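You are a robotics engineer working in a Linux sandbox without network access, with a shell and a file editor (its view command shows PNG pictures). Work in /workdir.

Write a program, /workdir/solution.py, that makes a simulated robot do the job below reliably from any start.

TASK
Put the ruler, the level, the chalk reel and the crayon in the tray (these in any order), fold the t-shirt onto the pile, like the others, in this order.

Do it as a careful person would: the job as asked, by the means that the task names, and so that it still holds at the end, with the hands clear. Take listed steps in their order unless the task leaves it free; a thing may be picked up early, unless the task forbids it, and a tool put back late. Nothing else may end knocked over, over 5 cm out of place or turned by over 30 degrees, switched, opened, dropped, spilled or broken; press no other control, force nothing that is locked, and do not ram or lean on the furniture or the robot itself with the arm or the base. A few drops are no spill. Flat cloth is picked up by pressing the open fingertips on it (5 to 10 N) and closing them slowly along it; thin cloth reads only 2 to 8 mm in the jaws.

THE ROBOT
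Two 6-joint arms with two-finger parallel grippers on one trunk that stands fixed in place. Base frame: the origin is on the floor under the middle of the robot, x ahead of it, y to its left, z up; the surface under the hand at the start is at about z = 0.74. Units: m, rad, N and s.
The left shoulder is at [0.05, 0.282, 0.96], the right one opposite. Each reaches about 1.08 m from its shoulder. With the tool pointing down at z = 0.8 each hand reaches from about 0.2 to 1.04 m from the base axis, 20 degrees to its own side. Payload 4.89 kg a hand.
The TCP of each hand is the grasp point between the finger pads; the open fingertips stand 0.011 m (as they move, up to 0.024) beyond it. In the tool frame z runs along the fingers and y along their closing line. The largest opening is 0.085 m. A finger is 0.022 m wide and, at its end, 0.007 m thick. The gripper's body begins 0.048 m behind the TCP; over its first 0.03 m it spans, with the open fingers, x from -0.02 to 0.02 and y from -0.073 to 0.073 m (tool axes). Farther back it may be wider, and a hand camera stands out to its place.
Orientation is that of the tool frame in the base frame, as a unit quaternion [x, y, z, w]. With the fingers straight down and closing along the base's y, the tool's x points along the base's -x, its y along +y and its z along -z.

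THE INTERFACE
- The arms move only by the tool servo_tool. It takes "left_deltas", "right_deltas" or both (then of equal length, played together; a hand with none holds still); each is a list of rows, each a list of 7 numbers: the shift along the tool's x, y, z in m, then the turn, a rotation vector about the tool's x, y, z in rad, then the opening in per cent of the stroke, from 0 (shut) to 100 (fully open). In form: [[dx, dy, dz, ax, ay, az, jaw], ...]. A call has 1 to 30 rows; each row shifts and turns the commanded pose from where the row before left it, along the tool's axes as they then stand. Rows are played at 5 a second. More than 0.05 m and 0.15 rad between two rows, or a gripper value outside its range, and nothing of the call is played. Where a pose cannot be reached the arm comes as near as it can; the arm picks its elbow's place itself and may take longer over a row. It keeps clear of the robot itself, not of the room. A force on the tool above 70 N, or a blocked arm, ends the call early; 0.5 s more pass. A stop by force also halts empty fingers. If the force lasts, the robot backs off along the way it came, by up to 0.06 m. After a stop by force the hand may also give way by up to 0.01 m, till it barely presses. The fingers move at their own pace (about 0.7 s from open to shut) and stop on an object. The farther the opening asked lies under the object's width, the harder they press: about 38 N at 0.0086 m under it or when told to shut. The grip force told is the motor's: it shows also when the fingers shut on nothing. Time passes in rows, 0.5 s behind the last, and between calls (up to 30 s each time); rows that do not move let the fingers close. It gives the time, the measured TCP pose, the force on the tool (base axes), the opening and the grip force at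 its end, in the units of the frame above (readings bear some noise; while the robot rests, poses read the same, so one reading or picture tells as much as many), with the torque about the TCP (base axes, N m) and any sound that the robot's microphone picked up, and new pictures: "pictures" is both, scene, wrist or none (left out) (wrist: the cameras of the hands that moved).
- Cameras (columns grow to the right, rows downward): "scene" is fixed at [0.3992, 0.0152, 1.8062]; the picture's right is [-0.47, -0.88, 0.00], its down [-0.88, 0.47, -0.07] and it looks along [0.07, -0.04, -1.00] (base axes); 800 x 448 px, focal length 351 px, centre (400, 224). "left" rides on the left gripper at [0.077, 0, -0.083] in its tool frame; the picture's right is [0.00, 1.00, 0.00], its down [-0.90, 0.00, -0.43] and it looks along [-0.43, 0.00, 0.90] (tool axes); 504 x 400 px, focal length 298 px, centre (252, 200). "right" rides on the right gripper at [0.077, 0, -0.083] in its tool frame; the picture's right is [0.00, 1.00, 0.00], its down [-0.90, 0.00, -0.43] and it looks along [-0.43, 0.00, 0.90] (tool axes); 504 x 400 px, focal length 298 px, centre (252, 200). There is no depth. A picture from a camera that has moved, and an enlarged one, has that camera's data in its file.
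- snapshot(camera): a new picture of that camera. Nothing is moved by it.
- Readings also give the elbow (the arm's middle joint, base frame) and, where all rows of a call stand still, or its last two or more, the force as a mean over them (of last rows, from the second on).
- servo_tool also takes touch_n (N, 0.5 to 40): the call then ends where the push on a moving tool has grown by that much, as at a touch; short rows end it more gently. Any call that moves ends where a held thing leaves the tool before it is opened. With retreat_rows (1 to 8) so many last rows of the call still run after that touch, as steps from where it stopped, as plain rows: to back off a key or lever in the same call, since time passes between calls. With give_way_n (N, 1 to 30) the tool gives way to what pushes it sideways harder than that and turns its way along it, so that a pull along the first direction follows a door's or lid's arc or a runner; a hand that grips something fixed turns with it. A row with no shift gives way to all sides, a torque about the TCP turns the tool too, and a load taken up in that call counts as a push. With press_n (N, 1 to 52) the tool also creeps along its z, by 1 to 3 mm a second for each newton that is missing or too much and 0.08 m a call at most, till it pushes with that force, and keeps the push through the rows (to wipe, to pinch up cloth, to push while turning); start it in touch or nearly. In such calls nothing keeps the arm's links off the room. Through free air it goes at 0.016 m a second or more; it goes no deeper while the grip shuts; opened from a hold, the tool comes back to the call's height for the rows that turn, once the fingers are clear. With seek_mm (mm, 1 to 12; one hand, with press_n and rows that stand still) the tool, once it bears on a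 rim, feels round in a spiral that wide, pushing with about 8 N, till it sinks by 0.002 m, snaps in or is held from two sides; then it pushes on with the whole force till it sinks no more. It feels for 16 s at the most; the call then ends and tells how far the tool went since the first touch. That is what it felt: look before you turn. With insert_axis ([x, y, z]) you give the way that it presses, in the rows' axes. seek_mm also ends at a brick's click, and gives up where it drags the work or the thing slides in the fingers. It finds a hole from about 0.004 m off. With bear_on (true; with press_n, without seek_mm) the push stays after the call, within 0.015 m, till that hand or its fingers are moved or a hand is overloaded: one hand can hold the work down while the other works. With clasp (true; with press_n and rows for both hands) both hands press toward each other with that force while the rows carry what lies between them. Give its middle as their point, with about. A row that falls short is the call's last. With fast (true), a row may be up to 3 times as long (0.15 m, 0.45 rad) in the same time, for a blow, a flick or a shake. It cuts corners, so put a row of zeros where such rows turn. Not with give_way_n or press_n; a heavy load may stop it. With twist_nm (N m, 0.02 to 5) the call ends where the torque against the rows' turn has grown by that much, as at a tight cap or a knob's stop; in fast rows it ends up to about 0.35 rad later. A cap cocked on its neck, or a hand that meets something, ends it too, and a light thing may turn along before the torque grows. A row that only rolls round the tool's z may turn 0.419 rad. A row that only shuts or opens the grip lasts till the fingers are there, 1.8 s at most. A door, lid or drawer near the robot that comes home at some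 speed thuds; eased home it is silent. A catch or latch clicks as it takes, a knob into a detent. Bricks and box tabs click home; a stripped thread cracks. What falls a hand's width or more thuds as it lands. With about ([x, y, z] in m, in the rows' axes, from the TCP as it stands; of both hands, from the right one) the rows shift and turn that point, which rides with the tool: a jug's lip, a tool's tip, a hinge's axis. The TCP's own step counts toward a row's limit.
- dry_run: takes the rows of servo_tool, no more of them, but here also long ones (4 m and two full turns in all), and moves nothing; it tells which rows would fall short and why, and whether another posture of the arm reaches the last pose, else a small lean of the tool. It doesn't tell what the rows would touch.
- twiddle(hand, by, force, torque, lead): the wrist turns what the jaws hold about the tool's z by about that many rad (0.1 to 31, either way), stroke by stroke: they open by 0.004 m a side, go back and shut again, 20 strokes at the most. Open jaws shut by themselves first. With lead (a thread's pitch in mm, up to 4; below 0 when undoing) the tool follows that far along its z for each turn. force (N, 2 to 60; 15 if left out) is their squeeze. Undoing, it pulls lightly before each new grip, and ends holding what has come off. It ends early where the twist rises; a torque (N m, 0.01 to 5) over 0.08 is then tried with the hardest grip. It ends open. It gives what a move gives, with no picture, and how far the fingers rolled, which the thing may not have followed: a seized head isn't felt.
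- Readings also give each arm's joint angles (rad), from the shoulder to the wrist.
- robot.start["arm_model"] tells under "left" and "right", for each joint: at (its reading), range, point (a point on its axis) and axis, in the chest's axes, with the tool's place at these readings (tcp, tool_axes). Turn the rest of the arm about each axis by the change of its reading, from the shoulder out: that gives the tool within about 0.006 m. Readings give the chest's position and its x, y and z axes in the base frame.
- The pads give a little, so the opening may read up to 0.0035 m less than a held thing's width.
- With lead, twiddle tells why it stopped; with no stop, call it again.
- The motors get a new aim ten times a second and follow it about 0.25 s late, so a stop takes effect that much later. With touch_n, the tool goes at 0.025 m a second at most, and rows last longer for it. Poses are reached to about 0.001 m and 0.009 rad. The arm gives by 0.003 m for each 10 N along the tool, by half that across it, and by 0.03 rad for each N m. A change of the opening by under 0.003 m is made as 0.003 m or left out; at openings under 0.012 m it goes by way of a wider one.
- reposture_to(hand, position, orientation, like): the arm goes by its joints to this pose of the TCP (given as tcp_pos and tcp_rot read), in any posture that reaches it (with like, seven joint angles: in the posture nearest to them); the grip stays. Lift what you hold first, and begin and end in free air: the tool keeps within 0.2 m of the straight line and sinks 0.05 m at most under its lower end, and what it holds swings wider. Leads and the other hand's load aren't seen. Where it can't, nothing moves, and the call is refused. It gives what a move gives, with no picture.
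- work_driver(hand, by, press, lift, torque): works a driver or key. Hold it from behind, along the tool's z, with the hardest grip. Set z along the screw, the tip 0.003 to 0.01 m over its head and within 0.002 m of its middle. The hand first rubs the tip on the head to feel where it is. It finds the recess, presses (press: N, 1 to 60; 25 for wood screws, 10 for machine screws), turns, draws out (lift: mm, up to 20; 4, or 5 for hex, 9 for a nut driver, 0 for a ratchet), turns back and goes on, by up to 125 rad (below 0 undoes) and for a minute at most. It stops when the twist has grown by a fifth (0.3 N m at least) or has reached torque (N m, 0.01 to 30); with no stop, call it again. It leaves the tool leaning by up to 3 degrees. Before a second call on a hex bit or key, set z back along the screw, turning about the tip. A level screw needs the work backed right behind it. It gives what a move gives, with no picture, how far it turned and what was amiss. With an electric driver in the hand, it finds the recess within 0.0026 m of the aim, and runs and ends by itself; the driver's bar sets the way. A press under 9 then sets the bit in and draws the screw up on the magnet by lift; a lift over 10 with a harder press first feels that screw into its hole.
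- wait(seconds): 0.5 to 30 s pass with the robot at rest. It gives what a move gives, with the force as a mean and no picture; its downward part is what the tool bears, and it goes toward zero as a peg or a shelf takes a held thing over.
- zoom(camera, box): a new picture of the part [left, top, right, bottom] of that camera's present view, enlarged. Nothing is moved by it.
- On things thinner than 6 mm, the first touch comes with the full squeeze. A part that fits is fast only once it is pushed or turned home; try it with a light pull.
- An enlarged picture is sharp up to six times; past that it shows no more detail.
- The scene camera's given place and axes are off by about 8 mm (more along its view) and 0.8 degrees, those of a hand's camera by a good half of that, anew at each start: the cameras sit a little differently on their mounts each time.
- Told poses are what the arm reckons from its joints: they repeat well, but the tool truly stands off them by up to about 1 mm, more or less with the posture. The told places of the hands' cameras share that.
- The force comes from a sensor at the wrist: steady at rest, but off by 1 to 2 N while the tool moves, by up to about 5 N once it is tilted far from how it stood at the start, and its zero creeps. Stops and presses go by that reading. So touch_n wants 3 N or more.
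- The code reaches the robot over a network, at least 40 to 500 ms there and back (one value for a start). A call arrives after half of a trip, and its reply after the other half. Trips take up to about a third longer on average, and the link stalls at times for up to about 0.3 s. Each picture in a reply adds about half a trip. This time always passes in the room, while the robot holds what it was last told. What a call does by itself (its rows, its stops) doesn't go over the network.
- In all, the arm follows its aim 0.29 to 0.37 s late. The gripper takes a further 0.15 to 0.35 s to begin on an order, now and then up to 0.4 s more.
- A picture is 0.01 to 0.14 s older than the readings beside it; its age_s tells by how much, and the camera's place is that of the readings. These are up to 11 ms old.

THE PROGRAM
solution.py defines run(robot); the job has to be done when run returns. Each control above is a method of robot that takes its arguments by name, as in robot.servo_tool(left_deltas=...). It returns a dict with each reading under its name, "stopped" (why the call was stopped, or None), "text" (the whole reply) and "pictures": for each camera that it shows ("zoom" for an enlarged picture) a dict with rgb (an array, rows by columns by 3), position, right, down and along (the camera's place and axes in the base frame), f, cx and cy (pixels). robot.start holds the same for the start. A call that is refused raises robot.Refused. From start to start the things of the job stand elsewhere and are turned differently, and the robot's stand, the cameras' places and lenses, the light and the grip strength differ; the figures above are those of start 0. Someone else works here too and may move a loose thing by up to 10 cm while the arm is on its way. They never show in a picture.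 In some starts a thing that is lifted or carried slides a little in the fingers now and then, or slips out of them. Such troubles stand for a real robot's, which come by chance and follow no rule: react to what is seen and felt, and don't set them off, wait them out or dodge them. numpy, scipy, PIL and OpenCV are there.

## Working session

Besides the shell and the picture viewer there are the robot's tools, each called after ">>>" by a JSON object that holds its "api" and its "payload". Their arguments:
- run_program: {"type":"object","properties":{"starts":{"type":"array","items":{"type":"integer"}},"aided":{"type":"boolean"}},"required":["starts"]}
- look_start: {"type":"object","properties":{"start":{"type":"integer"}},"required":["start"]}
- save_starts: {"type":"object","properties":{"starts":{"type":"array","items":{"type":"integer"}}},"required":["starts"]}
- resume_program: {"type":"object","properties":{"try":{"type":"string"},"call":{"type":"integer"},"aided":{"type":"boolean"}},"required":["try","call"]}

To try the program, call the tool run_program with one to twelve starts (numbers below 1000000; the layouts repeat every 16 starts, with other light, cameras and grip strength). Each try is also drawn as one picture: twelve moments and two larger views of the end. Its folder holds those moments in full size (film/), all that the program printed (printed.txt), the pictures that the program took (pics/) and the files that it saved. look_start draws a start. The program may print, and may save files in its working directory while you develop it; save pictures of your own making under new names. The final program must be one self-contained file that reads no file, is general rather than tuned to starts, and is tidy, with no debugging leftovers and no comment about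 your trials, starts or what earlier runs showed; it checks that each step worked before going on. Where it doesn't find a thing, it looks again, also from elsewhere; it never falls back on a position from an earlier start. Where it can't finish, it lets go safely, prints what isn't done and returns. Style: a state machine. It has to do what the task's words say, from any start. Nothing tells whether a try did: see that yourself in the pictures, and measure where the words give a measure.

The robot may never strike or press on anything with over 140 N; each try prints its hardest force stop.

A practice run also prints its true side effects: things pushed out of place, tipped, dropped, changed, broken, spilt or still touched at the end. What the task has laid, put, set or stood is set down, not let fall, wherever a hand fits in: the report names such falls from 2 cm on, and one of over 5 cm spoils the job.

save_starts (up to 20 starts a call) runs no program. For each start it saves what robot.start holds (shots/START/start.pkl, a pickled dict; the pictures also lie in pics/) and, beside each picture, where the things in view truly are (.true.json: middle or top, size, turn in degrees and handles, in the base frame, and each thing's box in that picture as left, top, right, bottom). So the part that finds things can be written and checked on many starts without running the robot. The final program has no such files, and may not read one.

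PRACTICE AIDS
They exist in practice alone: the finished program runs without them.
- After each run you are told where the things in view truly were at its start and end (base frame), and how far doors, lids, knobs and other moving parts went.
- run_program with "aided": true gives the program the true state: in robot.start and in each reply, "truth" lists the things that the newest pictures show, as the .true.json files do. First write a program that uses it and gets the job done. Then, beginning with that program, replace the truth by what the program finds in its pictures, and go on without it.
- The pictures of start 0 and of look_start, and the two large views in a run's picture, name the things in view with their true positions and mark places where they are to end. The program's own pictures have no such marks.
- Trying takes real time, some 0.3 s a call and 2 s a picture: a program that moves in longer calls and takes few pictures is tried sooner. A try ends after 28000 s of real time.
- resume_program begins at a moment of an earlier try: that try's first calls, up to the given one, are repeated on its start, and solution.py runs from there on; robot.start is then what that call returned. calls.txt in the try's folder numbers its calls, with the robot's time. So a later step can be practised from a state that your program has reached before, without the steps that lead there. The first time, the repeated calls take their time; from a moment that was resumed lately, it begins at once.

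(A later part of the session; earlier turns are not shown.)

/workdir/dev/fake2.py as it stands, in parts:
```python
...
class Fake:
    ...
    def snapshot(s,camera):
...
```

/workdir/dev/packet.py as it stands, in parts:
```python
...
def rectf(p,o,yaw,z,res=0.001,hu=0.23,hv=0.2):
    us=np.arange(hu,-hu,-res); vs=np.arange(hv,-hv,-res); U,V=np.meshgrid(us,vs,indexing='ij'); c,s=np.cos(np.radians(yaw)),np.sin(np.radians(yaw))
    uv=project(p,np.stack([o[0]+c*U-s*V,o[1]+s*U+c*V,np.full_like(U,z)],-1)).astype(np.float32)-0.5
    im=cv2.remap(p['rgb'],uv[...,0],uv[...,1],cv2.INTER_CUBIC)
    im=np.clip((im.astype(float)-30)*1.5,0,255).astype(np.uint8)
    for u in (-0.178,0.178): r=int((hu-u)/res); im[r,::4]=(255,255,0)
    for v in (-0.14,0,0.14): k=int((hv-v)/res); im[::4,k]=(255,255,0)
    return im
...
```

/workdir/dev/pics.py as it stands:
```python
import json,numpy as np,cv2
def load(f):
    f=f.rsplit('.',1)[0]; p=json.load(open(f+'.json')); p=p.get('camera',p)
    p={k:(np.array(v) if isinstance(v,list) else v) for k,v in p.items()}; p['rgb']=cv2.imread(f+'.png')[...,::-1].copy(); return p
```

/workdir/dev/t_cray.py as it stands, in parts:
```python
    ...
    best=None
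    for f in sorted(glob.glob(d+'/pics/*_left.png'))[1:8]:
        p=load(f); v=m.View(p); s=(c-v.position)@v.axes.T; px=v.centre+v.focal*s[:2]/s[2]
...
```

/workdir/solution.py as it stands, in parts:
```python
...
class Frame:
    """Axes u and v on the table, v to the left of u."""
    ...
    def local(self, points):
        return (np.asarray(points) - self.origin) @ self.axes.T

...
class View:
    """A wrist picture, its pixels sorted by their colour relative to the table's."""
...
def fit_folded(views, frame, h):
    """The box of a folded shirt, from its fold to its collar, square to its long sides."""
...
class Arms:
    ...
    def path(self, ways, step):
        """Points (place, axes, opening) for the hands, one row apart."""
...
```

>>> {"api": "run_program", "payload": {"starts": [2000,2001,2002,2003,2004,2005,2006,2007,2008,2009,2010,2011]}}

```text
start 2000: the program ran to its end; ended at 336 s after 141 calls; force stops 0; side effects: none; picture: runs/022_start2000/film.png
truly, at the start (base frame, m): ruler middle [0.542, 0.306, 0.748], turned -35.0 degrees; tray top [0.662, 0.126, 0.744], turned 89.0 degrees; level middle [0.49, 0.175, 0.749], turned 1.0 degrees; chalk reel middle [0.414, 0.048, 0.755], turned -6.0 degrees; crayon middle [0.479, -0.02, 0.748], turned 0.0 degrees; blue t-shirt middle [0.735, -0.319, 0.742], its own corners (two of the hem, then the upper outer ends) [[0.355, -0.09, 0.742], [0.381, -0.587, 0.742], [0.936, -0.671, 0.741], [0.898, 0.052, 0.742]], the middle of its top edge [1.048, -0.303, 0.742], 100% lying open; tray middle [0.662, 0.126, 0.76], turned -91.0 degrees
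truly, at the end (base frame, m): ruler middle [0.699, 0.13, 0.752], turned -93.0 degrees; tray top [0.666, 0.127, 0.744], turned 89.0 degrees; level middle [0.66, 0.111, 0.753], turned -89.0 degrees; chalk reel middle [0.616, 0.158, 0.759], turned -90.0 degrees; crayon middle [0.74, 0.129, 0.752], turned -91.0 degrees; blue t-shirt middle [0.516, -0.761, 0.793], its own corners (two of the hem, then the upper outer ends) [[0.63, -0.741, 0.781], [0.653, -0.796, 0.781], [0.587, -0.715, 0.795], [0.553, -0.808, 0.782]], the middle of its top edge [0.709, -0.767, 0.781], 29% lying open
Done.

start 2001: the program ran to its end; ended at 348 s after 143 calls; force stops 0; side effects: none; picture: runs/022_start2001/film.png
truly, at the start (base frame, m): ruler middle [0.349, 0.325, 0.748], turned -99.0 degrees; tray top [0.554, 0.23, 0.744], turned 102.0 degrees; level middle [0.335, 0.23, 0.749], turned 3.0 degrees; chalk reel middle [0.373, 0.162, 0.755], turned 5.0 degrees; crayon middle [0.342, 0.042, 0.748], turned 4.0 degrees; blue t-shirt middle [0.635, -0.219, 0.742], its own corners (two of the hem, then the upper outer ends) [[0.255, 0.01, 0.742], [0.281, -0.487, 0.742], [0.836, -0.571, 0.741], [0.798, 0.152, 0.742]], the middle of its top edge [0.948, -0.203, 0.742], 100% lying open; tray middle [0.554, 0.23, 0.76], turned -78.0 degrees
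truly, at the end (base frame, m): ruler middle [0.589, 0.237, 0.752], turned -80.0 degrees; tray top [0.558, 0.23, 0.744], turned 102.0 degrees; level middle [0.554, 0.209, 0.753], turned -78.0 degrees; chalk reel middle [0.502, 0.248, 0.759], turned -77.0 degrees; crayon middle [0.629, 0.245, 0.752], turned -78.0 degrees; blue t-shirt middle [0.427, -0.659, 0.791], its own corners (two of the hem, then the upper outer ends) [[0.569, -0.625, 0.781], [0.577, -0.701, 0.78], [0.494, -0.626, 0.791], [0.458, -0.7, 0.78]], the middle of its top edge [0.61, -0.661, 0.781], 29% lying open; tray middle [0.558, 0.23, 0.76], turned -78.0 degrees
Done.

start 2002: the program ran to its end; ended at 316 s after 150 calls; force stops 0; side effects: none; picture: runs/022_start2002/film.png
truly, at the start (base frame, m): ruler middle [0.289, 0.176, 0.752], turned -32.0 degrees; tray top [0.504, 0.078, 0.744], turned 93.0 degrees; level middle [0.316, 0.071, 0.749], turned 5.0 degrees; chalk reel middle [0.259, -0.038, 0.755], turned 20.0 degrees; crayon middle [0.368, 0.333, 0.748], turned -54.0 degrees; blue t-shirt middle [0.585, -0.319, 0.742], its own corners (two of the hem, then the upper outer ends) [[0.205, -0.09, 0.742], [0.232, -0.587, 0.742], [0.786, -0.671, 0.741], [0.748, 0.052, 0.742]], the middle of its top edge [0.898, -0.302, 0.742], 100% lying open; tray middle [0.504, 0.078, 0.76], turned -87.0 degrees
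truly, at the end (base frame, m): ruler middle [0.544, 0.084, 0.756], turned -87.0 degrees; tray top [0.507, 0.079, 0.744], turned 93.0 degrees; level middle [0.505, 0.058, 0.753], turned -85.0 degrees; chalk reel middle [0.455, 0.105, 0.759], turned -86.0 degrees; crayon middle [0.584, 0.085, 0.752], turned -86.0 degrees; blue t-shirt middle [0.38, -0.759, 0.79], its own corners (two of the hem, then the upper outer ends) [[0.525, -0.725, 0.781], [0.526, -0.8, 0.781], [0.436, -0.732, 0.796], [0.417, -0.787, 0.78]], the middle of its top edge [0.562, -0.761, 0.781], 29% lying open
Done.

start 2003: the program ran to its end; ended at 325 s after 141 calls; force stops 0; side effects: none; picture: runs/022_start2003/film.png
truly, at the start (base frame, m): ruler middle [0.328, 0.239, 0.752], turned -9.0 degrees; tray top [0.545, 0.158, 0.744], turned 78.0 degrees; level middle [0.357, 0.342, 0.749], turned -110.0 degrees; chalk reel middle [0.338, 0.157, 0.755], turned -15.0 degrees; crayon middle [0.32, 0.093, 0.748], turned -6.0 degrees; blue t-shirt middle [0.635, -0.269, 0.742], its own corners (two of the hem, then the upper outer ends) [[0.255, -0.04, 0.742], [0.281, -0.537, 0.742], [0.836, -0.621, 0.741], [0.798, 0.102, 0.742]], the middle of its top edge [0.948, -0.253, 0.742], 100% lying open; tray middle [0.545, 0.158, 0.76], turned -102.0 degrees
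truly, at the end (base frame, m): ruler middle [0.584, 0.155, 0.756], turned -102.0 degrees; tray top [0.548, 0.159, 0.744], turned 78.0 degrees; level middle [0.54, 0.142, 0.753], turned -101.0 degrees; chalk reel middle [0.503, 0.197, 0.759], turned -101.0 degrees; crayon middle [0.619, 0.145, 0.752], turned -102.0 degrees; blue t-shirt middle [0.428, -0.723, 0.792], its own corners (two of the hem, then the upper outer ends) [[0.553, -0.734, 0.781], [0.593, -0.789, 0.781], [0.47, -0.673, 0.795], [0.479, -0.764, 0.784]], the middle of its top edge [0.61, -0.728, 0.781], 28% lying open; tray middle [0.548, 0.159, 0.76], turned -102.0 degrees
Done.

start 2004: the program ran to its end; ended at 335 s after 141 calls; force stops 0; side effects: none; picture: runs/022_start2004/film.png
truly, at the start (base frame, m): ruler middle [0.396, 0.22, 0.752], turned 6.0 degrees; tray top [0.616, 0.193, 0.744], turned 87.0 degrees; level middle [0.426, 0.161, 0.749], turned 3.0 degrees; chalk reel middle [0.443, 0.088, 0.755], turned 12.0 degrees; crayon middle [0.399, 0.352, 0.748], turned -19.0 degrees; blue t-shirt middle [0.685, -0.219, 0.742], its own corners (two of the hem, then the upper outer ends) [[0.305, 0.01, 0.742], [0.331, -0.487, 0.742], [0.886, -0.571, 0.741], [0.848, 0.152, 0.742]], the middle of its top edge [0.998, -0.203, 0.742], 100% lying open; tray middle [0.616, 0.193, 0.76], turned -93.0 degrees
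truly, at the end (base frame, m): ruler middle [0.657, 0.194, 0.756], turned -94.0 degrees; tray top [0.62, 0.193, 0.744], turned 87.0 degrees; level middle [0.616, 0.174, 0.753], turned -93.0 degrees; chalk reel middle [0.572, 0.224, 0.759], turned -93.0 degrees; crayon middle [0.694, 0.191, 0.752], turned -93.0 degrees; blue t-shirt middle [0.472, -0.666, 0.79], its own corners (two of the hem, then the upper outer ends) [[0.609, -0.63, 0.785], [0.605, -0.708, 0.781], [0.534, -0.629, 0.792], [0.518, -0.711, 0.781]], the middle of its top edge [0.657, -0.676, 0.781], 29% lying open; tray middle [0.62, 0.193, 0.76], turned -93.0 degrees
Done.

start 2005: the program ran to its end; ended at 314 s after 142 calls; force stops 0; side effects: none; picture: runs/022_start2005/film.png
truly, at the start (base frame, m): ruler middle [0.354, 0.31, 0.752], turned -3.0 degrees; tray top [0.54, 0.182, 0.744], turned 83.0 degrees; level middle [0.442, 0.385, 0.749], turned -139.0 degrees; chalk reel middle [0.316, 0.204, 0.755], turned -8.0 degrees; crayon middle [0.304, 0.103, 0.748], turned -26.0 degrees; blue t-shirt middle [0.635, -0.219, 0.742], its own corners (two of the hem, then the upper outer ends) [[0.255, 0.01, 0.742], [0.281, -0.487, 0.742], [0.836, -0.571, 0.741], [0.798, 0.152, 0.742]], the middle of its top edge [0.948, -0.203, 0.742], 100% lying open; tray middle [0.54, 0.182, 0.76], turned -97.0 degrees
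truly, at the end (base frame, m): ruler middle [0.578, 0.181, 0.756], turned -98.0 degrees; tray top [0.542, 0.182, 0.744], turned 83.0 degrees; level middle [0.536, 0.162, 0.753], turned 84.0 degrees; chalk reel middle [0.494, 0.217, 0.759], turned -97.0 degrees; crayon middle [0.612, 0.172, 0.752], turned -97.0 degrees; blue t-shirt middle [0.421, -0.667, 0.79], its own corners (two of the hem, then the upper outer ends) [[0.556, -0.634, 0.781], [0.564, -0.708, 0.781], [0.48, -0.644, 0.798], [0.464, -0.69, 0.78]], the middle of its top edge [0.606, -0.675, 0.781], 29% lying open; tray middle [0.542, 0.182, 0.76], turned -97.0 degrees
Done.

start 2006: the program ran to its end; ended at 315 s after 149 calls; force stops 0; side effects: none; picture: runs/022_start2006/film.png
truly, at the start (base frame, m): ruler middle [0.309, 0.245, 0.748], turned 177.0 degrees; tray top [0.567, 0.231, 0.744], turned 91.0 degrees; level middle [0.362, 0.354, 0.749], turned 104.0 degrees; chalk reel middle [0.383, 0.164, 0.755], turned -20.0 degrees; crayon middle [0.275, 0.047, 0.748], turned -6.0 degrees; blue t-shirt middle [0.585, -0.219, 0.742], its own corners (two of the hem, then the upper outer ends) [[0.205, 0.01, 0.742], [0.231, -0.487, 0.742], [0.786, -0.571, 0.741], [0.748, 0.152, 0.742]], the middle of its top edge [0.898, -0.203, 0.742], 100% lying open; tray middle [0.567, 0.231, 0.76], turned -89.0 degrees
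truly, at the end (base frame, m): ruler middle [0.603, 0.231, 0.752], turned 90.0 degrees; tray top [0.568, 0.232, 0.744], turned 90.0 degrees; level middle [0.561, 0.213, 0.753], turned 91.0 degrees; chalk reel middle [0.518, 0.26, 0.759], turned -90.0 degrees; crayon middle [0.64, 0.233, 0.752], turned -90.0 degrees; blue t-shirt middle [0.371, -0.666, 0.791], its own corners (two of the hem, then the upper outer ends) [[0.507, -0.635, 0.781], [0.506, -0.712, 0.788], [0.433, -0.616, 0.789], [0.406, -0.72, 0.78]], the middle of its top edge [0.557, -0.668, 0.781], 29% lying open; tray middle [0.568, 0.232, 0.76], turned -90.0 degrees
Done.

start 2007: the program ran to its end; ended at 322 s after 143 calls; force stops 0; side effects: none; picture: runs/022_start2007/film.png
truly, at the start (base frame, m): ruler middle [0.328, 0.375, 0.752], turned -14.0 degrees; tray top [0.564, 0.32, 0.744], turned 71.0 degrees; level middle [0.431, 0.478, 0.749], turned 16.0 degrees; chalk reel middle [0.324, 0.232, 0.755], turned 7.0 degrees; crayon middle [0.372, 0.174, 0.748], turned -1.0 degrees; blue t-shirt middle [0.635, -0.169, 0.742], its own corners (two of the hem, then the upper outer ends) [[0.255, 0.06, 0.742], [0.281, -0.437, 0.742], [0.836, -0.521, 0.741], [0.798, 0.202, 0.742]], the middle of its top edge [0.948, -0.153, 0.742], 100% lying open; tray middle [0.564, 0.32, 0.76], turned -109.0 degrees
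truly, at the end (base frame, m): ruler middle [0.606, 0.314, 0.756], turned -108.0 degrees; tray top [0.57, 0.319, 0.744], turned 72.0 degrees; level middle [0.561, 0.306, 0.753], turned -107.0 degrees; chalk reel middle [0.531, 0.365, 0.759], turned -107.0 degrees; crayon middle [0.641, 0.3, 0.752], turned -109.0 degrees; blue t-shirt middle [0.422, -0.614, 0.79], its own corners (two of the hem, then the upper outer ends) [[0.564, -0.581, 0.781], [0.564, -0.659, 0.783], [0.477, -0.571, 0.789], [0.468, -0.656, 0.78]], the middle of its top edge [0.606, -0.626, 0.781], 29% lying open; tray middle [0.57, 0.319, 0.76], turned -108.0 degrees
Done.

start 2008: the program ran to its end; ended at 303 s after 143 calls; force stops 0; side effects: none; picture: runs/022_start2008/film.png
truly, at the start (base frame, m): ruler middle [0.436, 0.398, 0.748], turned -172.0 degrees; tray top [0.619, 0.248, 0.744], turned 76.0 degrees; level middle [0.419, 0.254, 0.749], turned 151.0 degrees; chalk reel middle [0.341, 0.145, 0.755], turned -6.0 degrees; crayon middle [0.394, 0.058, 0.748], turned -21.0 degrees; blue t-shirt middle [0.685, -0.219, 0.742], its own corners (two of the hem, then the upper outer ends) [[0.305, 0.01, 0.742], [0.331, -0.487, 0.742], [0.886, -0.571, 0.741], [0.848, 0.152, 0.742]], the middle of its top edge [0.998, -0.203, 0.742], 100% lying open; tray middle [0.619, 0.248, 0.76], turned -104.0 degrees
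truly, at the end (base frame, m): ruler middle [0.655, 0.245, 0.752], turned 75.0 degrees; tray top [0.623, 0.249, 0.744], turned 76.0 degrees; level middle [0.612, 0.231, 0.753], turned 78.0 degrees; chalk reel middle [0.579, 0.29, 0.759], turned -103.0 degrees; crayon middle [0.694, 0.236, 0.752], turned -103.0 degrees; blue t-shirt middle [0.479, -0.666, 0.79], its own corners (two of the hem, then the upper outer ends) [[0.628, -0.618, 0.786], [0.615, -0.709, 0.781], [0.537, -0.631, 0.796], [0.521, -0.71, 0.781]], the middle of its top edge [0.662, -0.674, 0.781], 29% lying open; tray middle [0.623, 0.249, 0.76], turned -104.0 degrees
Done.

start 2009: the program ran to its end; ended at 306 s after 140 calls; force stops 0; side effects: none; picture: runs/022_start2009/film.png
truly, at the start (base frame, m): ruler middle [0.307, 0.183, 0.752], turned -16.0 degrees; tray top [0.517, 0.151, 0.744], turned 116.0 degrees; level middle [0.339, 0.333, 0.749], turned -94.0 degrees; chalk reel middle [0.32, 0.093, 0.755], turned -161.0 degrees; crayon middle [0.272, -0.033, 0.748], turned 38.0 degrees; blue t-shirt middle [0.585, -0.319, 0.742], its own corners (two of the hem, then the upper outer ends) [[0.205, -0.09, 0.742], [0.231, -0.587, 0.742], [0.786, -0.671, 0.741], [0.748, 0.052, 0.742]], the middle of its top edge [0.898, -0.303, 0.742], 100% lying open; tray middle [0.517, 0.151, 0.76], turned -64.0 degrees
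truly, at the end (base frame, m): ruler middle [0.553, 0.171, 0.756], turned -65.0 degrees; tray top [0.521, 0.152, 0.744], turned 115.0 degrees; level middle [0.527, 0.131, 0.753], turned -63.0 degrees; chalk reel middle [0.467, 0.147, 0.759], turned 114.0 degrees; crayon middle [0.587, 0.185, 0.752], turned -65.0 degrees; blue t-shirt middle [0.365, -0.764, 0.79], its own corners (two of the hem, then the upper outer ends) [[0.495, -0.723, 0.781], [0.518, -0.805, 0.781], [0.419, -0.746, 0.8], [0.408, -0.808, 0.78]], the middle of its top edge [0.55, -0.773, 0.781], 29% lying open; tray middle [0.521, 0.152, 0.76], turned -65.0 degrees
Done.

start 2010: the program ran to its end; ended at 345 s after 142 calls; force stops 0; side effects: none; picture: runs/022_start2010/film.png
truly, at the start (base frame, m): ruler middle [0.29, 0.237, 0.752], turned 5.0 degrees; tray top [0.52, 0.218, 0.744], turned 96.0 degrees; level middle [0.338, 0.323, 0.749], turned 122.0 degrees; chalk reel middle [0.346, 0.163, 0.755], turned 23.0 degrees; crayon middle [0.362, 0.016, 0.748], turned 28.0 degrees; blue t-shirt middle [0.585, -0.269, 0.742], its own corners (two of the hem, then the upper outer ends) [[0.205, -0.04, 0.742], [0.231, -0.537, 0.742], [0.786, -0.621, 0.741], [0.748, 0.102, 0.742]], the middle of its top edge [0.898, -0.253, 0.742], 100% lying open; tray middle [0.52, 0.218, 0.76], turned -84.0 degrees
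truly, at the end (base frame, m): ruler middle [0.556, 0.224, 0.756], turned -85.0 degrees; tray top [0.522, 0.217, 0.744], turned 95.0 degrees; level middle [0.517, 0.197, 0.753], turned 98.0 degrees; chalk reel middle [0.467, 0.241, 0.759], turned -84.0 degrees; crayon middle [0.592, 0.226, 0.752], turned -84.0 degrees; blue t-shirt middle [0.382, -0.722, 0.791], its own corners (two of the hem, then the upper outer ends) [[0.528, -0.679, 0.781], [0.528, -0.763, 0.781], [0.441, -0.694, 0.795], [0.425, -0.767, 0.78]], the middle of its top edge [0.565, -0.732, 0.781], 29% lying open; tray middle [0.522, 0.217, 0.76], turned -85.0 degrees
Done.

start 2011: the program ran to its end; ended at 336 s after 153 calls; force stops 0; side effects: none; picture: runs/022_start2011/film.png
truly, at the start (base frame, m): ruler middle [0.383, 0.271, 0.748], turned -114.0 degrees; tray top [0.532, 0.102, 0.744], turned 91.0 degrees; level middle [0.29, 0.077, 0.749], turned 10.0 degrees; chalk reel middle [0.248, 0.0, 0.755], turned -7.0 degrees; crayon middle [0.318, -0.094, 0.748], turned -15.0 degrees; blue t-shirt middle [0.585, -0.369, 0.742], its own corners (two of the hem, then the upper outer ends) [[0.205, -0.14, 0.742], [0.232, -0.637, 0.742], [0.786, -0.721, 0.741], [0.748, 0.002, 0.742]], the middle of its top edge [0.898, -0.352, 0.742], 100% lying open; tray middle [0.532, 0.102, 0.76], turned -89.0 degrees
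truly, at the end (base frame, m): ruler middle [0.571, 0.101, 0.752], turned -92.0 degrees; tray top [0.536, 0.1, 0.744], turned 90.0 degrees; level middle [0.53, 0.082, 0.753], turned -87.0 degrees; chalk reel middle [0.485, 0.131, 0.759], turned -89.0 degrees; crayon middle [0.612, 0.101, 0.752], turned -91.0 degrees; blue t-shirt middle [0.378, -0.818, 0.79], its own corners (two of the hem, then the upper outer ends) [[0.515, -0.778, 0.784], [0.521, -0.855, 0.781], [0.444, -0.778, 0.793], [0.423, -0.866, 0.78]], the middle of its top edge [0.562, -0.826, 0.781], 29% lying open
Done.
```

```bash
cd /workdir && ls runs/022_start2000 runs/022_start2000/film && ls runs/022_start2000/pics | tail -8 && cat dev/packet.py && cat dev/mont.py && ls shots | head -80 | tr '\n' ' ' && python3 - <<'E'
import json,glob
f=sorted(glob.glob('shots/112/pics/*scene*.true.json'))
print(f)
print(open(f[0]).read()[:3000])
E
```

```text
runs/022_start2000:
calls.txt
film
film.png
pics
printed.txt
solution.py

runs/022_start2000/film:
00_0s.png
01_20s.png
02_46s.png
03_63s.png
04_81s.png
05_106s.png
06_129s.png
07_169s.png
08_205s.png
09_240s.png
10_302s.png
11_336s.png
153_left.json
153_left.png
165_left.json
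165_left.png
167_right.json
167_right.png
177_right.json
177_right.png
"""packet.py RUN [index] : rectified top views of the packet on the pile, in the frame of the pile that the program aimed at"""
import sys,glob,re; sys.path.insert(0,'/workdir/dev')
import numpy as np, cv2
from pics import load
from rect import project
def fr(s):
    m=re.match(r'<([-\d.]+),([-\d.]+) ([-\d.]+)d',s); return np.array([float(m[1]),float(m[2])]),float(m[3])
def rectf(p,o,yaw,z,res=0.001,hu=0.23,hv=0.2):
    us=np.arange(hu,-hu,-res); vs=np.arange(hv,-hv,-res); U,V=np.meshgrid(us,vs,indexing='ij'); c,s=np.cos(np.radians(yaw)),np.sin(np.radians(yaw))
    uv=project(p,np.stack([o[0]+c*U-s*V,o[1]+s*U+c*V,np.full_like(U,z)],-1)).astype(np.float32)-0.5
    im=cv2.remap(p['rgb'],uv[...,0],uv[...,1],cv2.INTER_CUBIC)
    im=np.clip((im.astype(float)-30)*1.5,0,255).astype(np.uint8)
    for u in (-0.178,0.178): r=int((hu-u)/res); im[r,::4]=(255,255,0)
    for v in (-0.14,0,0.14): k=int((hv-v)/res); im[::4,k]=(255,255,0)
    return im
if __name__=='__main__':
    ims=[]
    for d in sorted(glob.glob(f'/workdir/runs/{sys.argv[1]}*')):
        L=open(d+'/log.txt').read().split('\n'); on=[i for i,l in enumerate(L) if l.startswith('on pile')]
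        if not on: continue
        o,yaw=fr([l for l in L[:on[-1]] if l.startswith('pile now')][-1][9:])
        err=np.array(eval([l for l in L if l.startswith('pile <')][0].split('> ')[1]))
        f=sorted(glob.glob(d+'/pics/*_right.png'))[int(sys.argv[2]) if len(sys.argv)>2 else -1]; p=load(f)
        p['position']=p['position']-np.r_[err[1],-err[0],0]
        im=rectf(p,o,yaw,0.792); cv2.putText(im,d.split('_')[-1],(4,14),0,0.5,(255,255,255)); ims.append(im)
    while len(ims)%4: ims.append(0*ims[0])
    cv2.imwrite('/workdir/v/a.png',np.vstack([np.hstack(ims[i:i+4]) for i in range(0,len(ims),4)])[...,::-1])
import sys
from PIL import Image, ImageDraw
out=sys.argv[1]; cols=int(sys.argv[2]); h=int(sys.argv[3]); fs=sys.argv[4:]
ims=[Image.open(f).convert('RGB') for f in fs]
ims=[i.resize((round(i.width*h/i.height),h),Image.LANCZOS) for i in ims]
rows=[ims[i:i+cols] for i in range(0,len(ims),cols)]
W=max(sum(i.width for i in r) for r in rows)
M=Image.new('RGB',(W,h*len(rows))); d=ImageDraw.Draw(M); k=0
for j,r in enumerate(rows):
    x=0
    for i in r:
        M.paste(i,(x,j*h)); d.text((x+3,j*h+3),fs[k].split('/')[-1],fill=(255,255,0)); x+=i.width; k+=1
M.save(out)
0 1 10 100 101 102 103 104 105 106 107 108 109 11 110 111 112 113 114 115 116 117 118 119 12 120 121 122 123 124 125 126 127 128 129 13 130 131 132 133 134 135 136 137 138 139 14 140 141 142 143 144 145 146 147 148 149 15 150 151 152 153 154 155 156 157 158 159 2 3 4 5 6 7 8 9 ['shots/112/pics/000_scene.true.json']
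{"time_s": 0.0, "things": [{"name": "ruler", "centre": [0.542, 0.306, 0.748], "size": [0.12, 0.016, 0.024], "yaw": -35.0, "tilt": 90, "foot_top_z": [0.74, 0.756], "box": [398, 365, 438, 399]}, {"name": "tray", "top": [0.662, 0.126, 0.744], "size": [0.158, 0.188], "yaw": 89.0}, {"name": "level", "centre": [0.49, 0.175, 0.749], "size": [0.1, 0.032, 0.018], "yaw": 1.0, "tilt": 0, "foot_top_z": [0.74, 0.758], "box": [416, 322, 454, 336]}, {"name": "chalk reel", "centre": [0.414, 0.048, 0.755], "size": [0.08, 0.052, 0.03], "yaw": -6.0, "tilt": 0, "foot_top_z": [0.74, 0.77], "box": [443, 271, 472, 291]}, {"name": "crayon", "centre": [0.479, -0.02, 0.748], "size": [0.11, 0.016, 0.016], "yaw": 0.0, "tilt": 0, "foot_top_z": [0.74, 0.756], "box": [413, 255, 452, 263]}, {"name": "blue t-shirt", "centre": [0.735, -0.319, 0.742], "corners": [[0.355, -0.09, 0.742], [0.381, -0.587, 0.742], [0.927, -0.682, 0.742], [0.888, 0.061, 0.742]], "top_z": 0.747, "own_corners": [[0.355, -0.09, 0.742], [0.381, -0.587, 0.742], [0.936, -0.671, 0.741], [0.898, 0.052, 0.742]], "lies_open": 1.0, "neck": [1.048, -0.303, 0.742], "box": [231, 68, 472, 300]}, {"name": "tray", "centre": [0.662, 0.126, 0.76], "size": [0.17, 0.2, 0.04], "yaw": -91.0, "tilt": 0, "foot_top_z": [0.74, 0.78], "box": [333, 282, 409, 350]}]}
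```

View /workdir/runs/022_start2000/film.png

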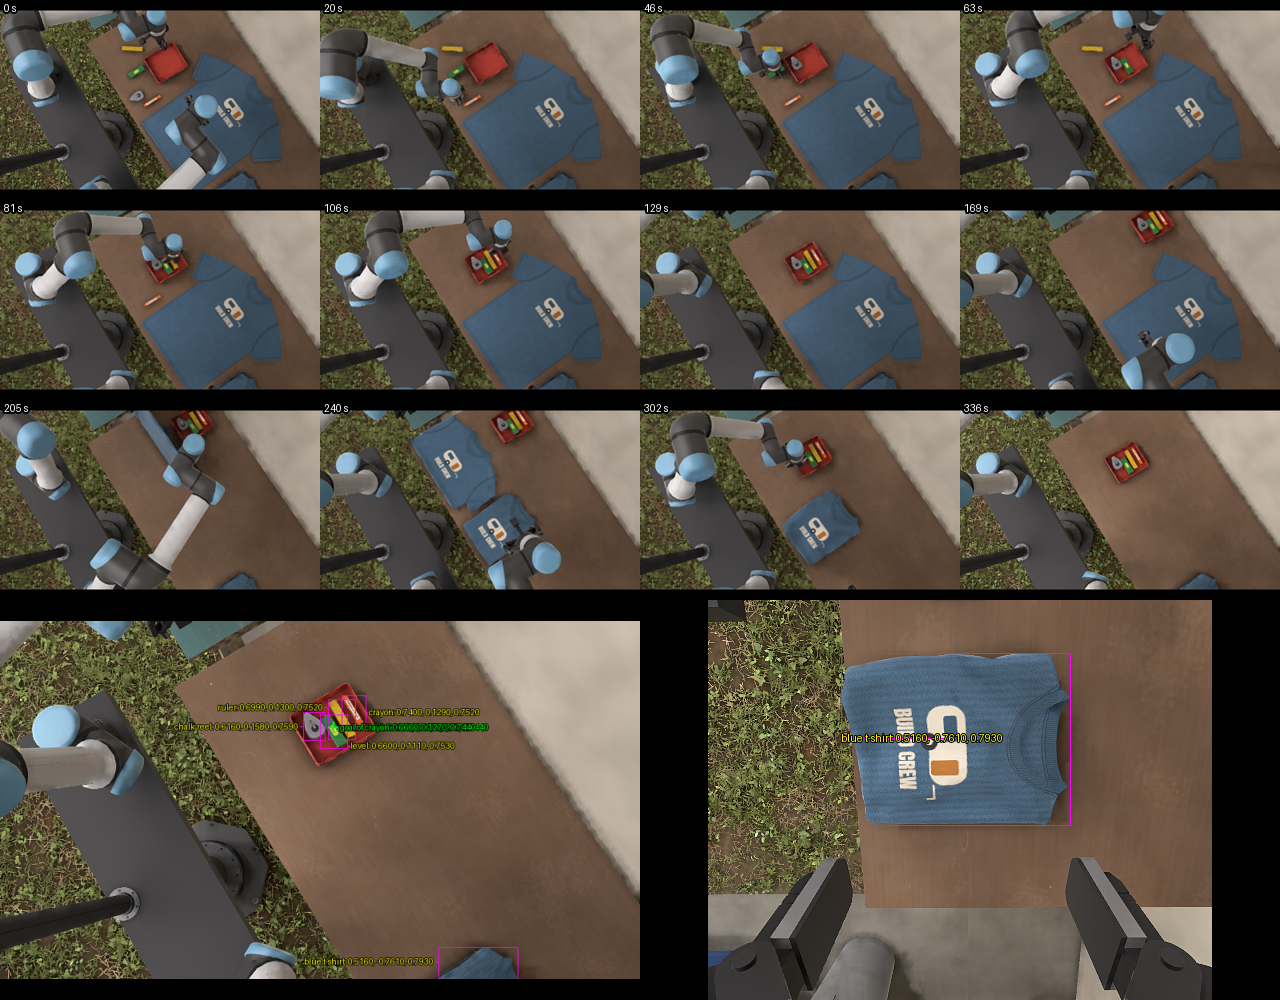

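```bash
cd /workdir && cat dev/pics.py dev/rect.py | head -60; ls runs/022_start2000/pics | grep png | tr '\n' ' '; tail -45 runs/022_start2000/calls.txt | cut -c1-150
```

```text
import json,numpy as np,cv2
def load(f):
    f=f.rsplit('.',1)[0]; p=json.load(open(f+'.json')); p=p.get('camera',p)
    p={k:(np.array(v) if isinstance(v,list) else v) for k,v in p.items()}; p['rgb']=cv2.imread(f+'.png')[...,::-1].copy(); return p
import numpy as np, cv2, pickle, json
def project(p, P):
    d=np.asarray(P,float)-p['position']
    z=d@p['along']
    return np.stack([p['cx']+p['f']*(d@p['right'])/z, p['cy']+p['f']*(d@p['down'])/z],-1)
def rect(p,z=0.742,x0=0.1,x1=1.2,y0=-1.1,y1=0.7,res=0.00125):
    xs=np.arange(x1,x0,-res); ys=np.arange(y1,y0,-res)
    X,Y=np.meshgrid(xs,ys,indexing='ij')
    uv=project(p,np.stack([X,Y,np.full_like(X,z)],-1)).astype(np.float32)-0.5
    im=cv2.remap(p['rgb'],uv[...,0],uv[...,1],cv2.INTER_CUBIC)
    return im
def grid(im,x1=1.2,y1=0.7,res=0.00125,step=0.1):
    im=im.copy()
    H,W=im.shape[:2]
    for x in np.arange(np.floor(x1/step)*step,x1-H*res,-step):
        r=int(round((x1-x)/res)); cv2.line(im,(0,r),(W,r),(255,255,0),1); cv2.putText(im,f'{x:.2f}',(0,r-2),0,0.4,(255,255,255))
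    for y in np.arange(np.floor(y1/step)*step,y1-W*res,-step):
        c=int(round((y1-y)/res)); cv2.line(im,(c,0),(c,H),(255,255,0),1); cv2.putText(im,f'{y:.2f}',(c+2,12),0,0.4,(255,255,255))
    return im
if __name__=='__main__':
    import sys
    for s in sys.argv[1:]:
        st=pickle.load(open(f'shots/{s}/start.pkl','rb'))
        cv2.imwrite(f'v/rect{s}.png',grid(rect(st['pictures']['scene']))[...,::-1])
000_left.png 000_right.png 000_scene.png 002_left.png 005_left.png 008_left.png 010_left.png 023_left.png 025_left.png 038_left.png 040_left.png 053_left.png 055_left.png 067_left.png 070_right.png 072_right.png 074_right.png 077_right.png 080_right.png 082_right.png 085_right.png 086_right.png 088_left.png 091_left.png 100_left.png 103_right.png 105_right.png 107_right.png 109_right.png 125_left.png 127_right.png 137_right.png 151_right.png 153_left.png 165_left.png 167_right.png 177_right.png 97 216.6 s snapshot
98 220.4 s servo_tool
99 220.7 s snapshot
100 224.0 s servo_tool
101 227.7 s servo_tool
102 229.2 s servo_tool
103 234.5 s servo_tool
104 235.7 s servo_tool
105 237.4 s servo_tool
106 240.0 s servo_tool
107 240.2 s snapshot
108 244.6 s servo_tool
109 246.5 s servo_tool
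110 254.4 s servo_tool
111 255.7 s servo_tool
112 259.0 s servo_tool
113 261.8 s servo_tool
114 265.1 s servo_tool
115 268.7 s servo_tool
116 270.5 s servo_tool
117 272.0 s servo_tool
118 276.9 s servo_tool
119 277.2 s snapshot
120 281.7 s servo_tool
121 282.0 s snapshot
122 284.5 s servo_tool
123 286.8 s servo_tool
124 288.5 s servo_tool
125 295.4 s servo_tool
126 302.4 s servo_tool
127 305.5 s servo_tool
128 307.0 s servo_tool
129 308.5 s servo_tool
130 310.4 s servo_tool
131 310.8 s snapshot
132 314.6 s servo_tool
133 314.8 s snapshot
134 318.4 s servo_tool
135 322.1 s servo_tool
136 324.1 s servo_tool
137 329.4 s servo_tool
138 330.6 s servo_tool
139 332.4 s servo_tool
140 335.2 s servo_tool
141 335.5 s snapshot
```

```bash
cd /workdir && cat > dev/verdict.py <<'E'
"""verdict.py RUN : the packet on the pile against the bare pile's outline (final builds, no log)"""
import sys,glob,json; sys.path.insert(0,'/workdir/dev'); sys.path.insert(0,'/workdir')
import numpy as np, cv2
from pics import load
from packet import rectf
import solution as S
ims=[]
for d in sorted(glob.glob(f'/workdir/runs/{sys.argv[1]}*')):
    fs=sorted(glob.glob(d+'/pics/*_right.png'))
    lefts=sorted(glob.glob(d+'/pics/*_left.png'))
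    # pictures of the right hand: ..., bare pile at its near place, packet (check), [tray], packet, packet at home
    num=lambda f:int(f.split('/')[-1][:3])
    t=num(lefts[-1]); before=[f for f in fs if num(f)<t]
    a,b=load(before[-2]),load(before[-1]); e=load(fs[-1])
    va,vb,ve=S.View(a),S.View(b),S.View(e)
    guess=S.Frame(a['position'][:2],0)
    pile,pc=S.fit_folded([va],guess,0.03)
    pk,kc=S.fit_folded([vb],pile,0.045)
    end,ec=S.fit_folded([ve],S.Frame(e['position'][:2],0),0.045)
    lp,lk=pile.local(pc.points),pile.local(kc.points)
    q=lambda l:(np.percentile(l,0.1,axis=0),np.percentile(l,99.9,axis=0))
    (p0,p1),(k0,k1)=q(lp),q(lk)
    print(d.split('_')[-1],len(fs),'pile %.3fx%.3f'%(pile.length,pile.width),'stack %.3fx%.3f'%(pk.length,pk.width),
          'beyond pile mm: fold %+.0f collar %+.0f right %+.0f left %+.0f'%tuple(1000*np.array([p0[0]-k0[0],k1[0]-p1[0],p0[1]-k0[1],k1[1]-p1[1]])),
          'turn %+.1f'%(pk.yaw-pile.yaw),'end',end.origin.round(3),round(end.yaw,1))
    im=rectf(b,pile.origin,pile.yaw,0.79); cv2.putText(im,d.split('_')[-1],(4,14),0,0.5,(255,255,255)); ims.append(im)
while len(ims)%4: ims.append(0*ims[0])
cv2.imwrite('/workdir/v/a.png',np.vstack([np.hstack(ims[i:i+4]) for i in range(0,len(ims),4)])[...,::-1])
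E
python3 dev/verdict.py 022
```

```text
start2000 18 pile 0.353x0.273 stack 0.373x0.293 beyond pile mm: fold +22 collar +11 right +4 left +13 turn +0.1 end [ 0.539 -0.768] 1.0
start2001 18 pile 0.357x0.277 stack 0.370x0.298 beyond pile mm: fold +12 collar +7 right +3 left +16 turn -1.5 end [ 0.442 -0.652] -0.5
start2002 18 pile 0.363x0.278 stack 0.371x0.299 beyond pile mm: fold +0 collar +13 right +0 left +19 turn -1.4 end [ 0.395 -0.762] -0.7
start2003 18 pile 0.349x0.268 stack 0.353x0.287 beyond pile mm: fold -0 collar +11 right +3 left -4 turn -5.1 end [ 0.451 -0.73 ] -1.1
start2004 18 pile 0.357x0.277 stack 0.371x0.300 beyond pile mm: fold +10 collar +7 right +8 left +10 turn -1.8 end [ 0.488 -0.666] -0.2
start2005 18 pile 0.351x0.270 stack 0.363x0.288 beyond pile mm: fold +9 collar +6 right +5 left +9 turn -2.3 end [ 0.428 -0.666] -2.0
start2006 18 pile 0.357x0.275 stack 0.375x0.294 beyond pile mm: fold +14 collar +6 right +4 left +12 turn -1.0 end [ 0.386 -0.653] -0.5
start2007 18 pile 0.353x0.273 stack 0.363x0.286 beyond pile mm: fold +5 collar +9 right +3 left +12 turn -3.1 end [ 0.439 -0.612] -2.0
start2008 18 pile 0.354x0.273 stack 0.365x0.292 beyond pile mm: fold +2 collar +11 right +4 left +15 turn -1.8 end [ 0.489 -0.662] -0.3
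start2009 14 pile 0.357x0.274 stack 0.369x0.294 beyond pile mm: fold +20 collar +4 right +2 left +14 turn -0.2 end [ 0.385 -0.764] -0.6
start2010 14 pile 0.353x0.271 stack 0.365x0.288 beyond pile mm: fold +1 collar +13 right +7 left +7 turn -1.5 end [ 0.399 -0.72 ] -1.1
start2011 19 pile 0.357x0.273 stack 0.369x0.293 beyond pile mm: fold +6 collar +10 right +5 left +11 turn -1.9 end [ 0.391 -0.815] -0.5
```

View /workdir/v/a.png

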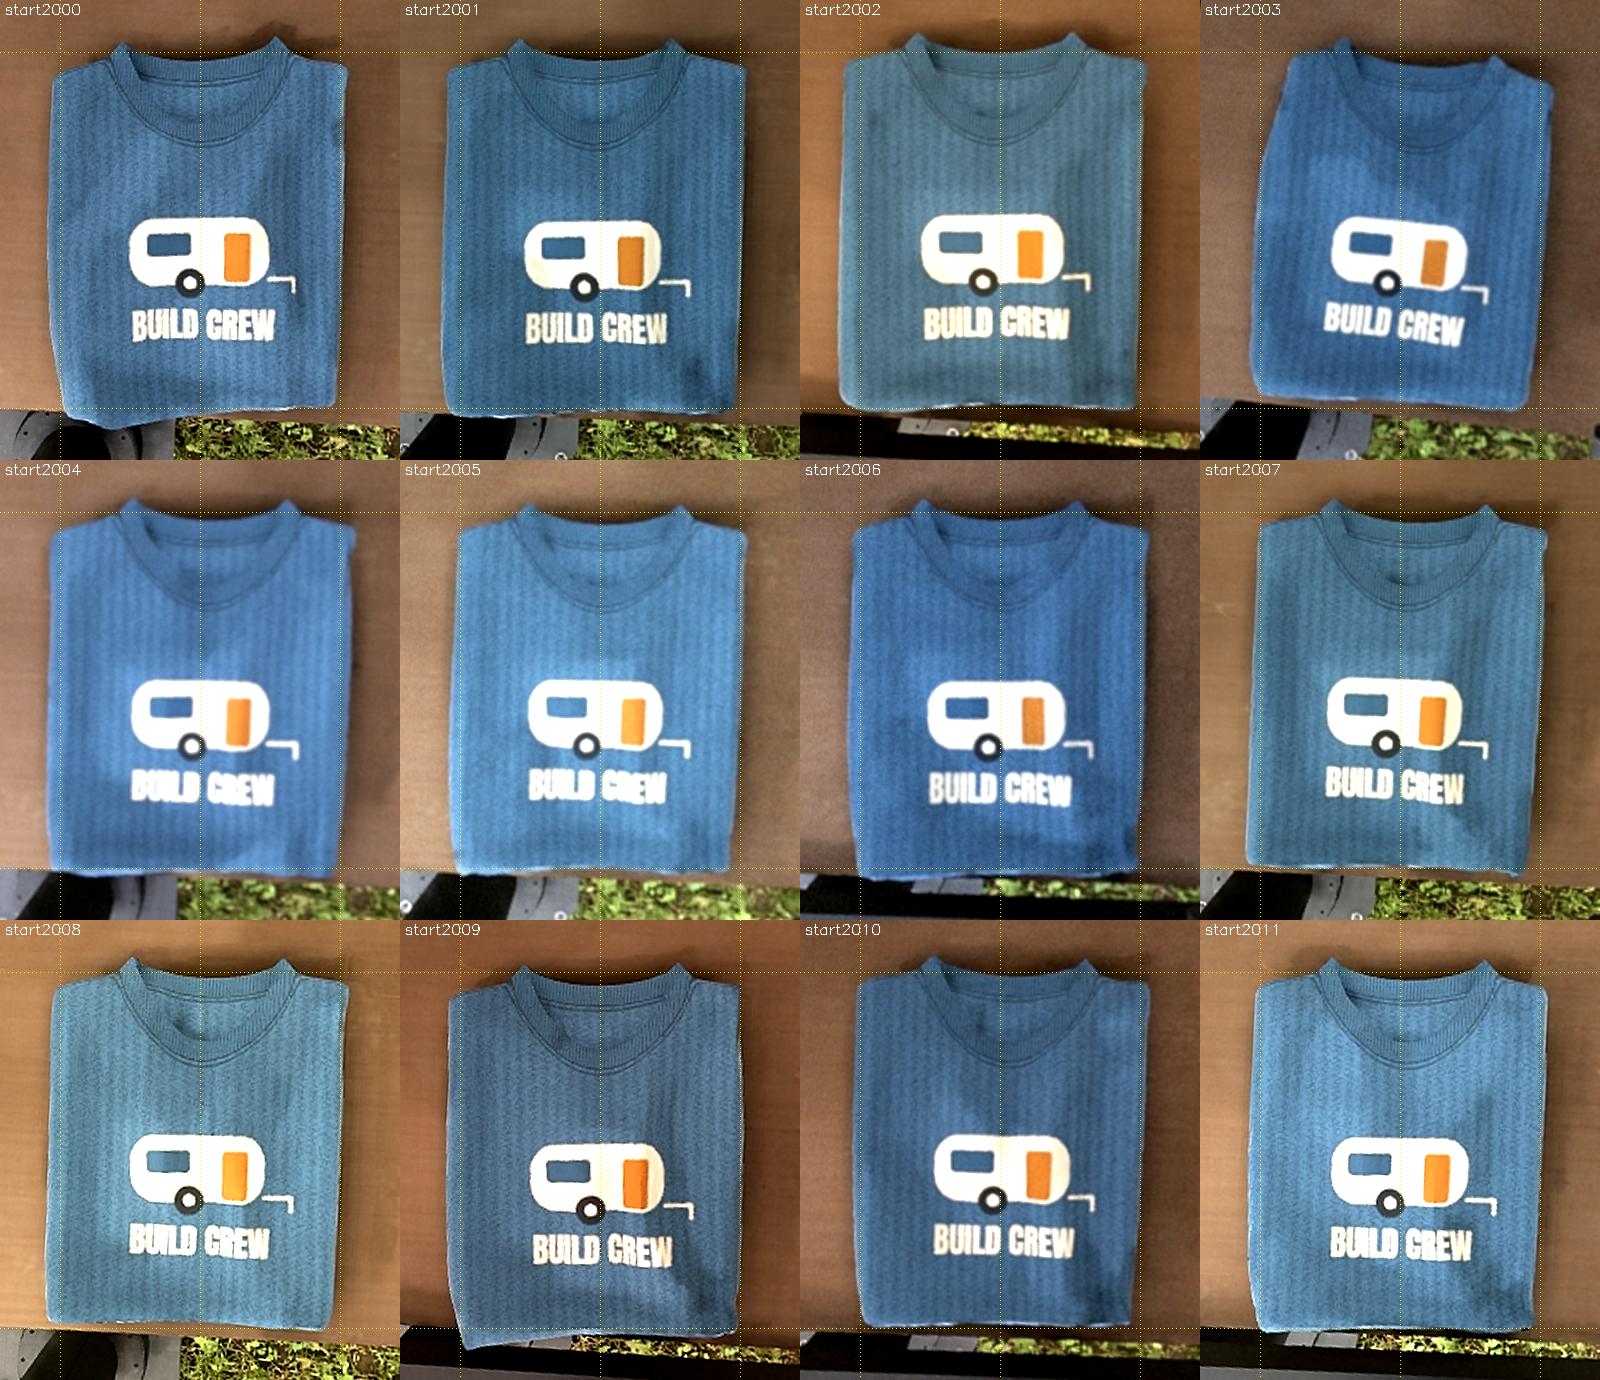

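```bash
cd /workdir && cp solution.py old/solution_final_022.py && cat > solution.py <<'E'
import json
def run(robot):
    for cam in ("right",):
        r = robot.snapshot(camera=cam)
        for t in r.get("truth", []) if isinstance(r.get("truth"), list) else [r.get("truth")]:
            print(json.dumps(t))
E
grep -l "folded" shots/*/pics/*.true.json | head -3; grep -c . runs/022_start200{0,3,4,9}/calls.txt; tail -1 runs/022_start200{0,3,4,9}/calls.txt
```

```text
runs/022_start2000/calls.txt:141
runs/022_start2003/calls.txt:141
runs/022_start2004/calls.txt:141
runs/022_start2009/calls.txt:140tail: option used in invalid context -- 1
```

>>> {"api": "resume_program", "payload": {"try": "022_start2000", "call": 141, "aided": true}}

```text
start 2000: the program ran to its end; ended at 336 s after 1 calls; force stops 0; side effects: none; picture: runs/023_start2000/film.png
truly, at the start (base frame, m): ruler middle [0.542, 0.306, 0.748], turned -35.0 degrees; tray top [0.662, 0.126, 0.744], turned 89.0 degrees; level middle [0.49, 0.175, 0.749], turned 1.0 degrees; chalk reel middle [0.414, 0.048, 0.755], turned -6.0 degrees; crayon middle [0.479, -0.02, 0.748], turned 0.0 degrees; blue t-shirt middle [0.735, -0.319, 0.742], its own corners (two of the hem, then the upper outer ends) [[0.355, -0.09, 0.742], [0.381, -0.587, 0.742], [0.936, -0.671, 0.741], [0.898, 0.052, 0.742]], the middle of its top edge [1.048, -0.303, 0.742], 100% lying open; tray middle [0.662, 0.126, 0.76], turned -91.0 degrees
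truly, at the end (base frame, m): ruler middle [0.699, 0.13, 0.752], turned -93.0 degrees; tray top [0.666, 0.127, 0.744], turned 89.0 degrees; level middle [0.66, 0.111, 0.753], turned -89.0 degrees; chalk reel middle [0.616, 0.158, 0.759], turned -90.0 degrees; crayon middle [0.74, 0.129, 0.752], turned -91.0 degrees; blue t-shirt middle [0.516, -0.761, 0.793], its own corners (two of the hem, then the upper outer ends) [[0.63, -0.741, 0.781], [0.653, -0.796, 0.781], [0.587, -0.715, 0.795], [0.553, -0.808, 0.782]], the middle of its top edge [0.709, -0.767, 0.781], 29% lying open
{"name": "ruler", "centre": [0.699, 0.13, 0.752], "size": [0.12, 0.016, 0.024], "yaw": -93.0, "tilt": 90, "foot_top_z": [0.744, 0.76]}
{"name": "tray", "top": [0.666, 0.127, 0.744], "size": [0.158, 0.188], "yaw": 89.0}
{"name": "level", "centre": [0.66, 0.111, 0.753], "size": [0.1, 0.032, 0.018], "yaw": -89.0, "tilt": 0, "foot_top_z": [0.744, 0.762]}
{"name": "chalk reel", "centre": [0.616, 0.158, 0.759], "size": [0.08, 0.052, 0.03], "yaw": -90.0, "tilt": 0, "foot_top_z": [0.744, 0.774]}
{"name": "crayon", "centre": [0.74, 0.129, 0.752], "size": [0.11, 0.016, 0.016], "yaw": -91.0, "tilt": 0, "foot_top_z": [0.744, 0.76]}
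{"name": "blue t-shirt", "centre": [0.516, -0.761, 0.793], "corners": [[0.36, -0.647, 0.811], [0.373, -0.903, 0.801], [0.697, -0.913, 0.793], [0.684, -0.621, 0.79]], "top_z": 0.833, "own_corners": [[0.63, -0.741, 0.781], [0.653, -0.796, 0.781], [0.587, -0.715, 0.795], [0.553, -0.808, 0.782]], "lies_open": 0.29, "neck": [0.709, -0.767, 0.781]}
```

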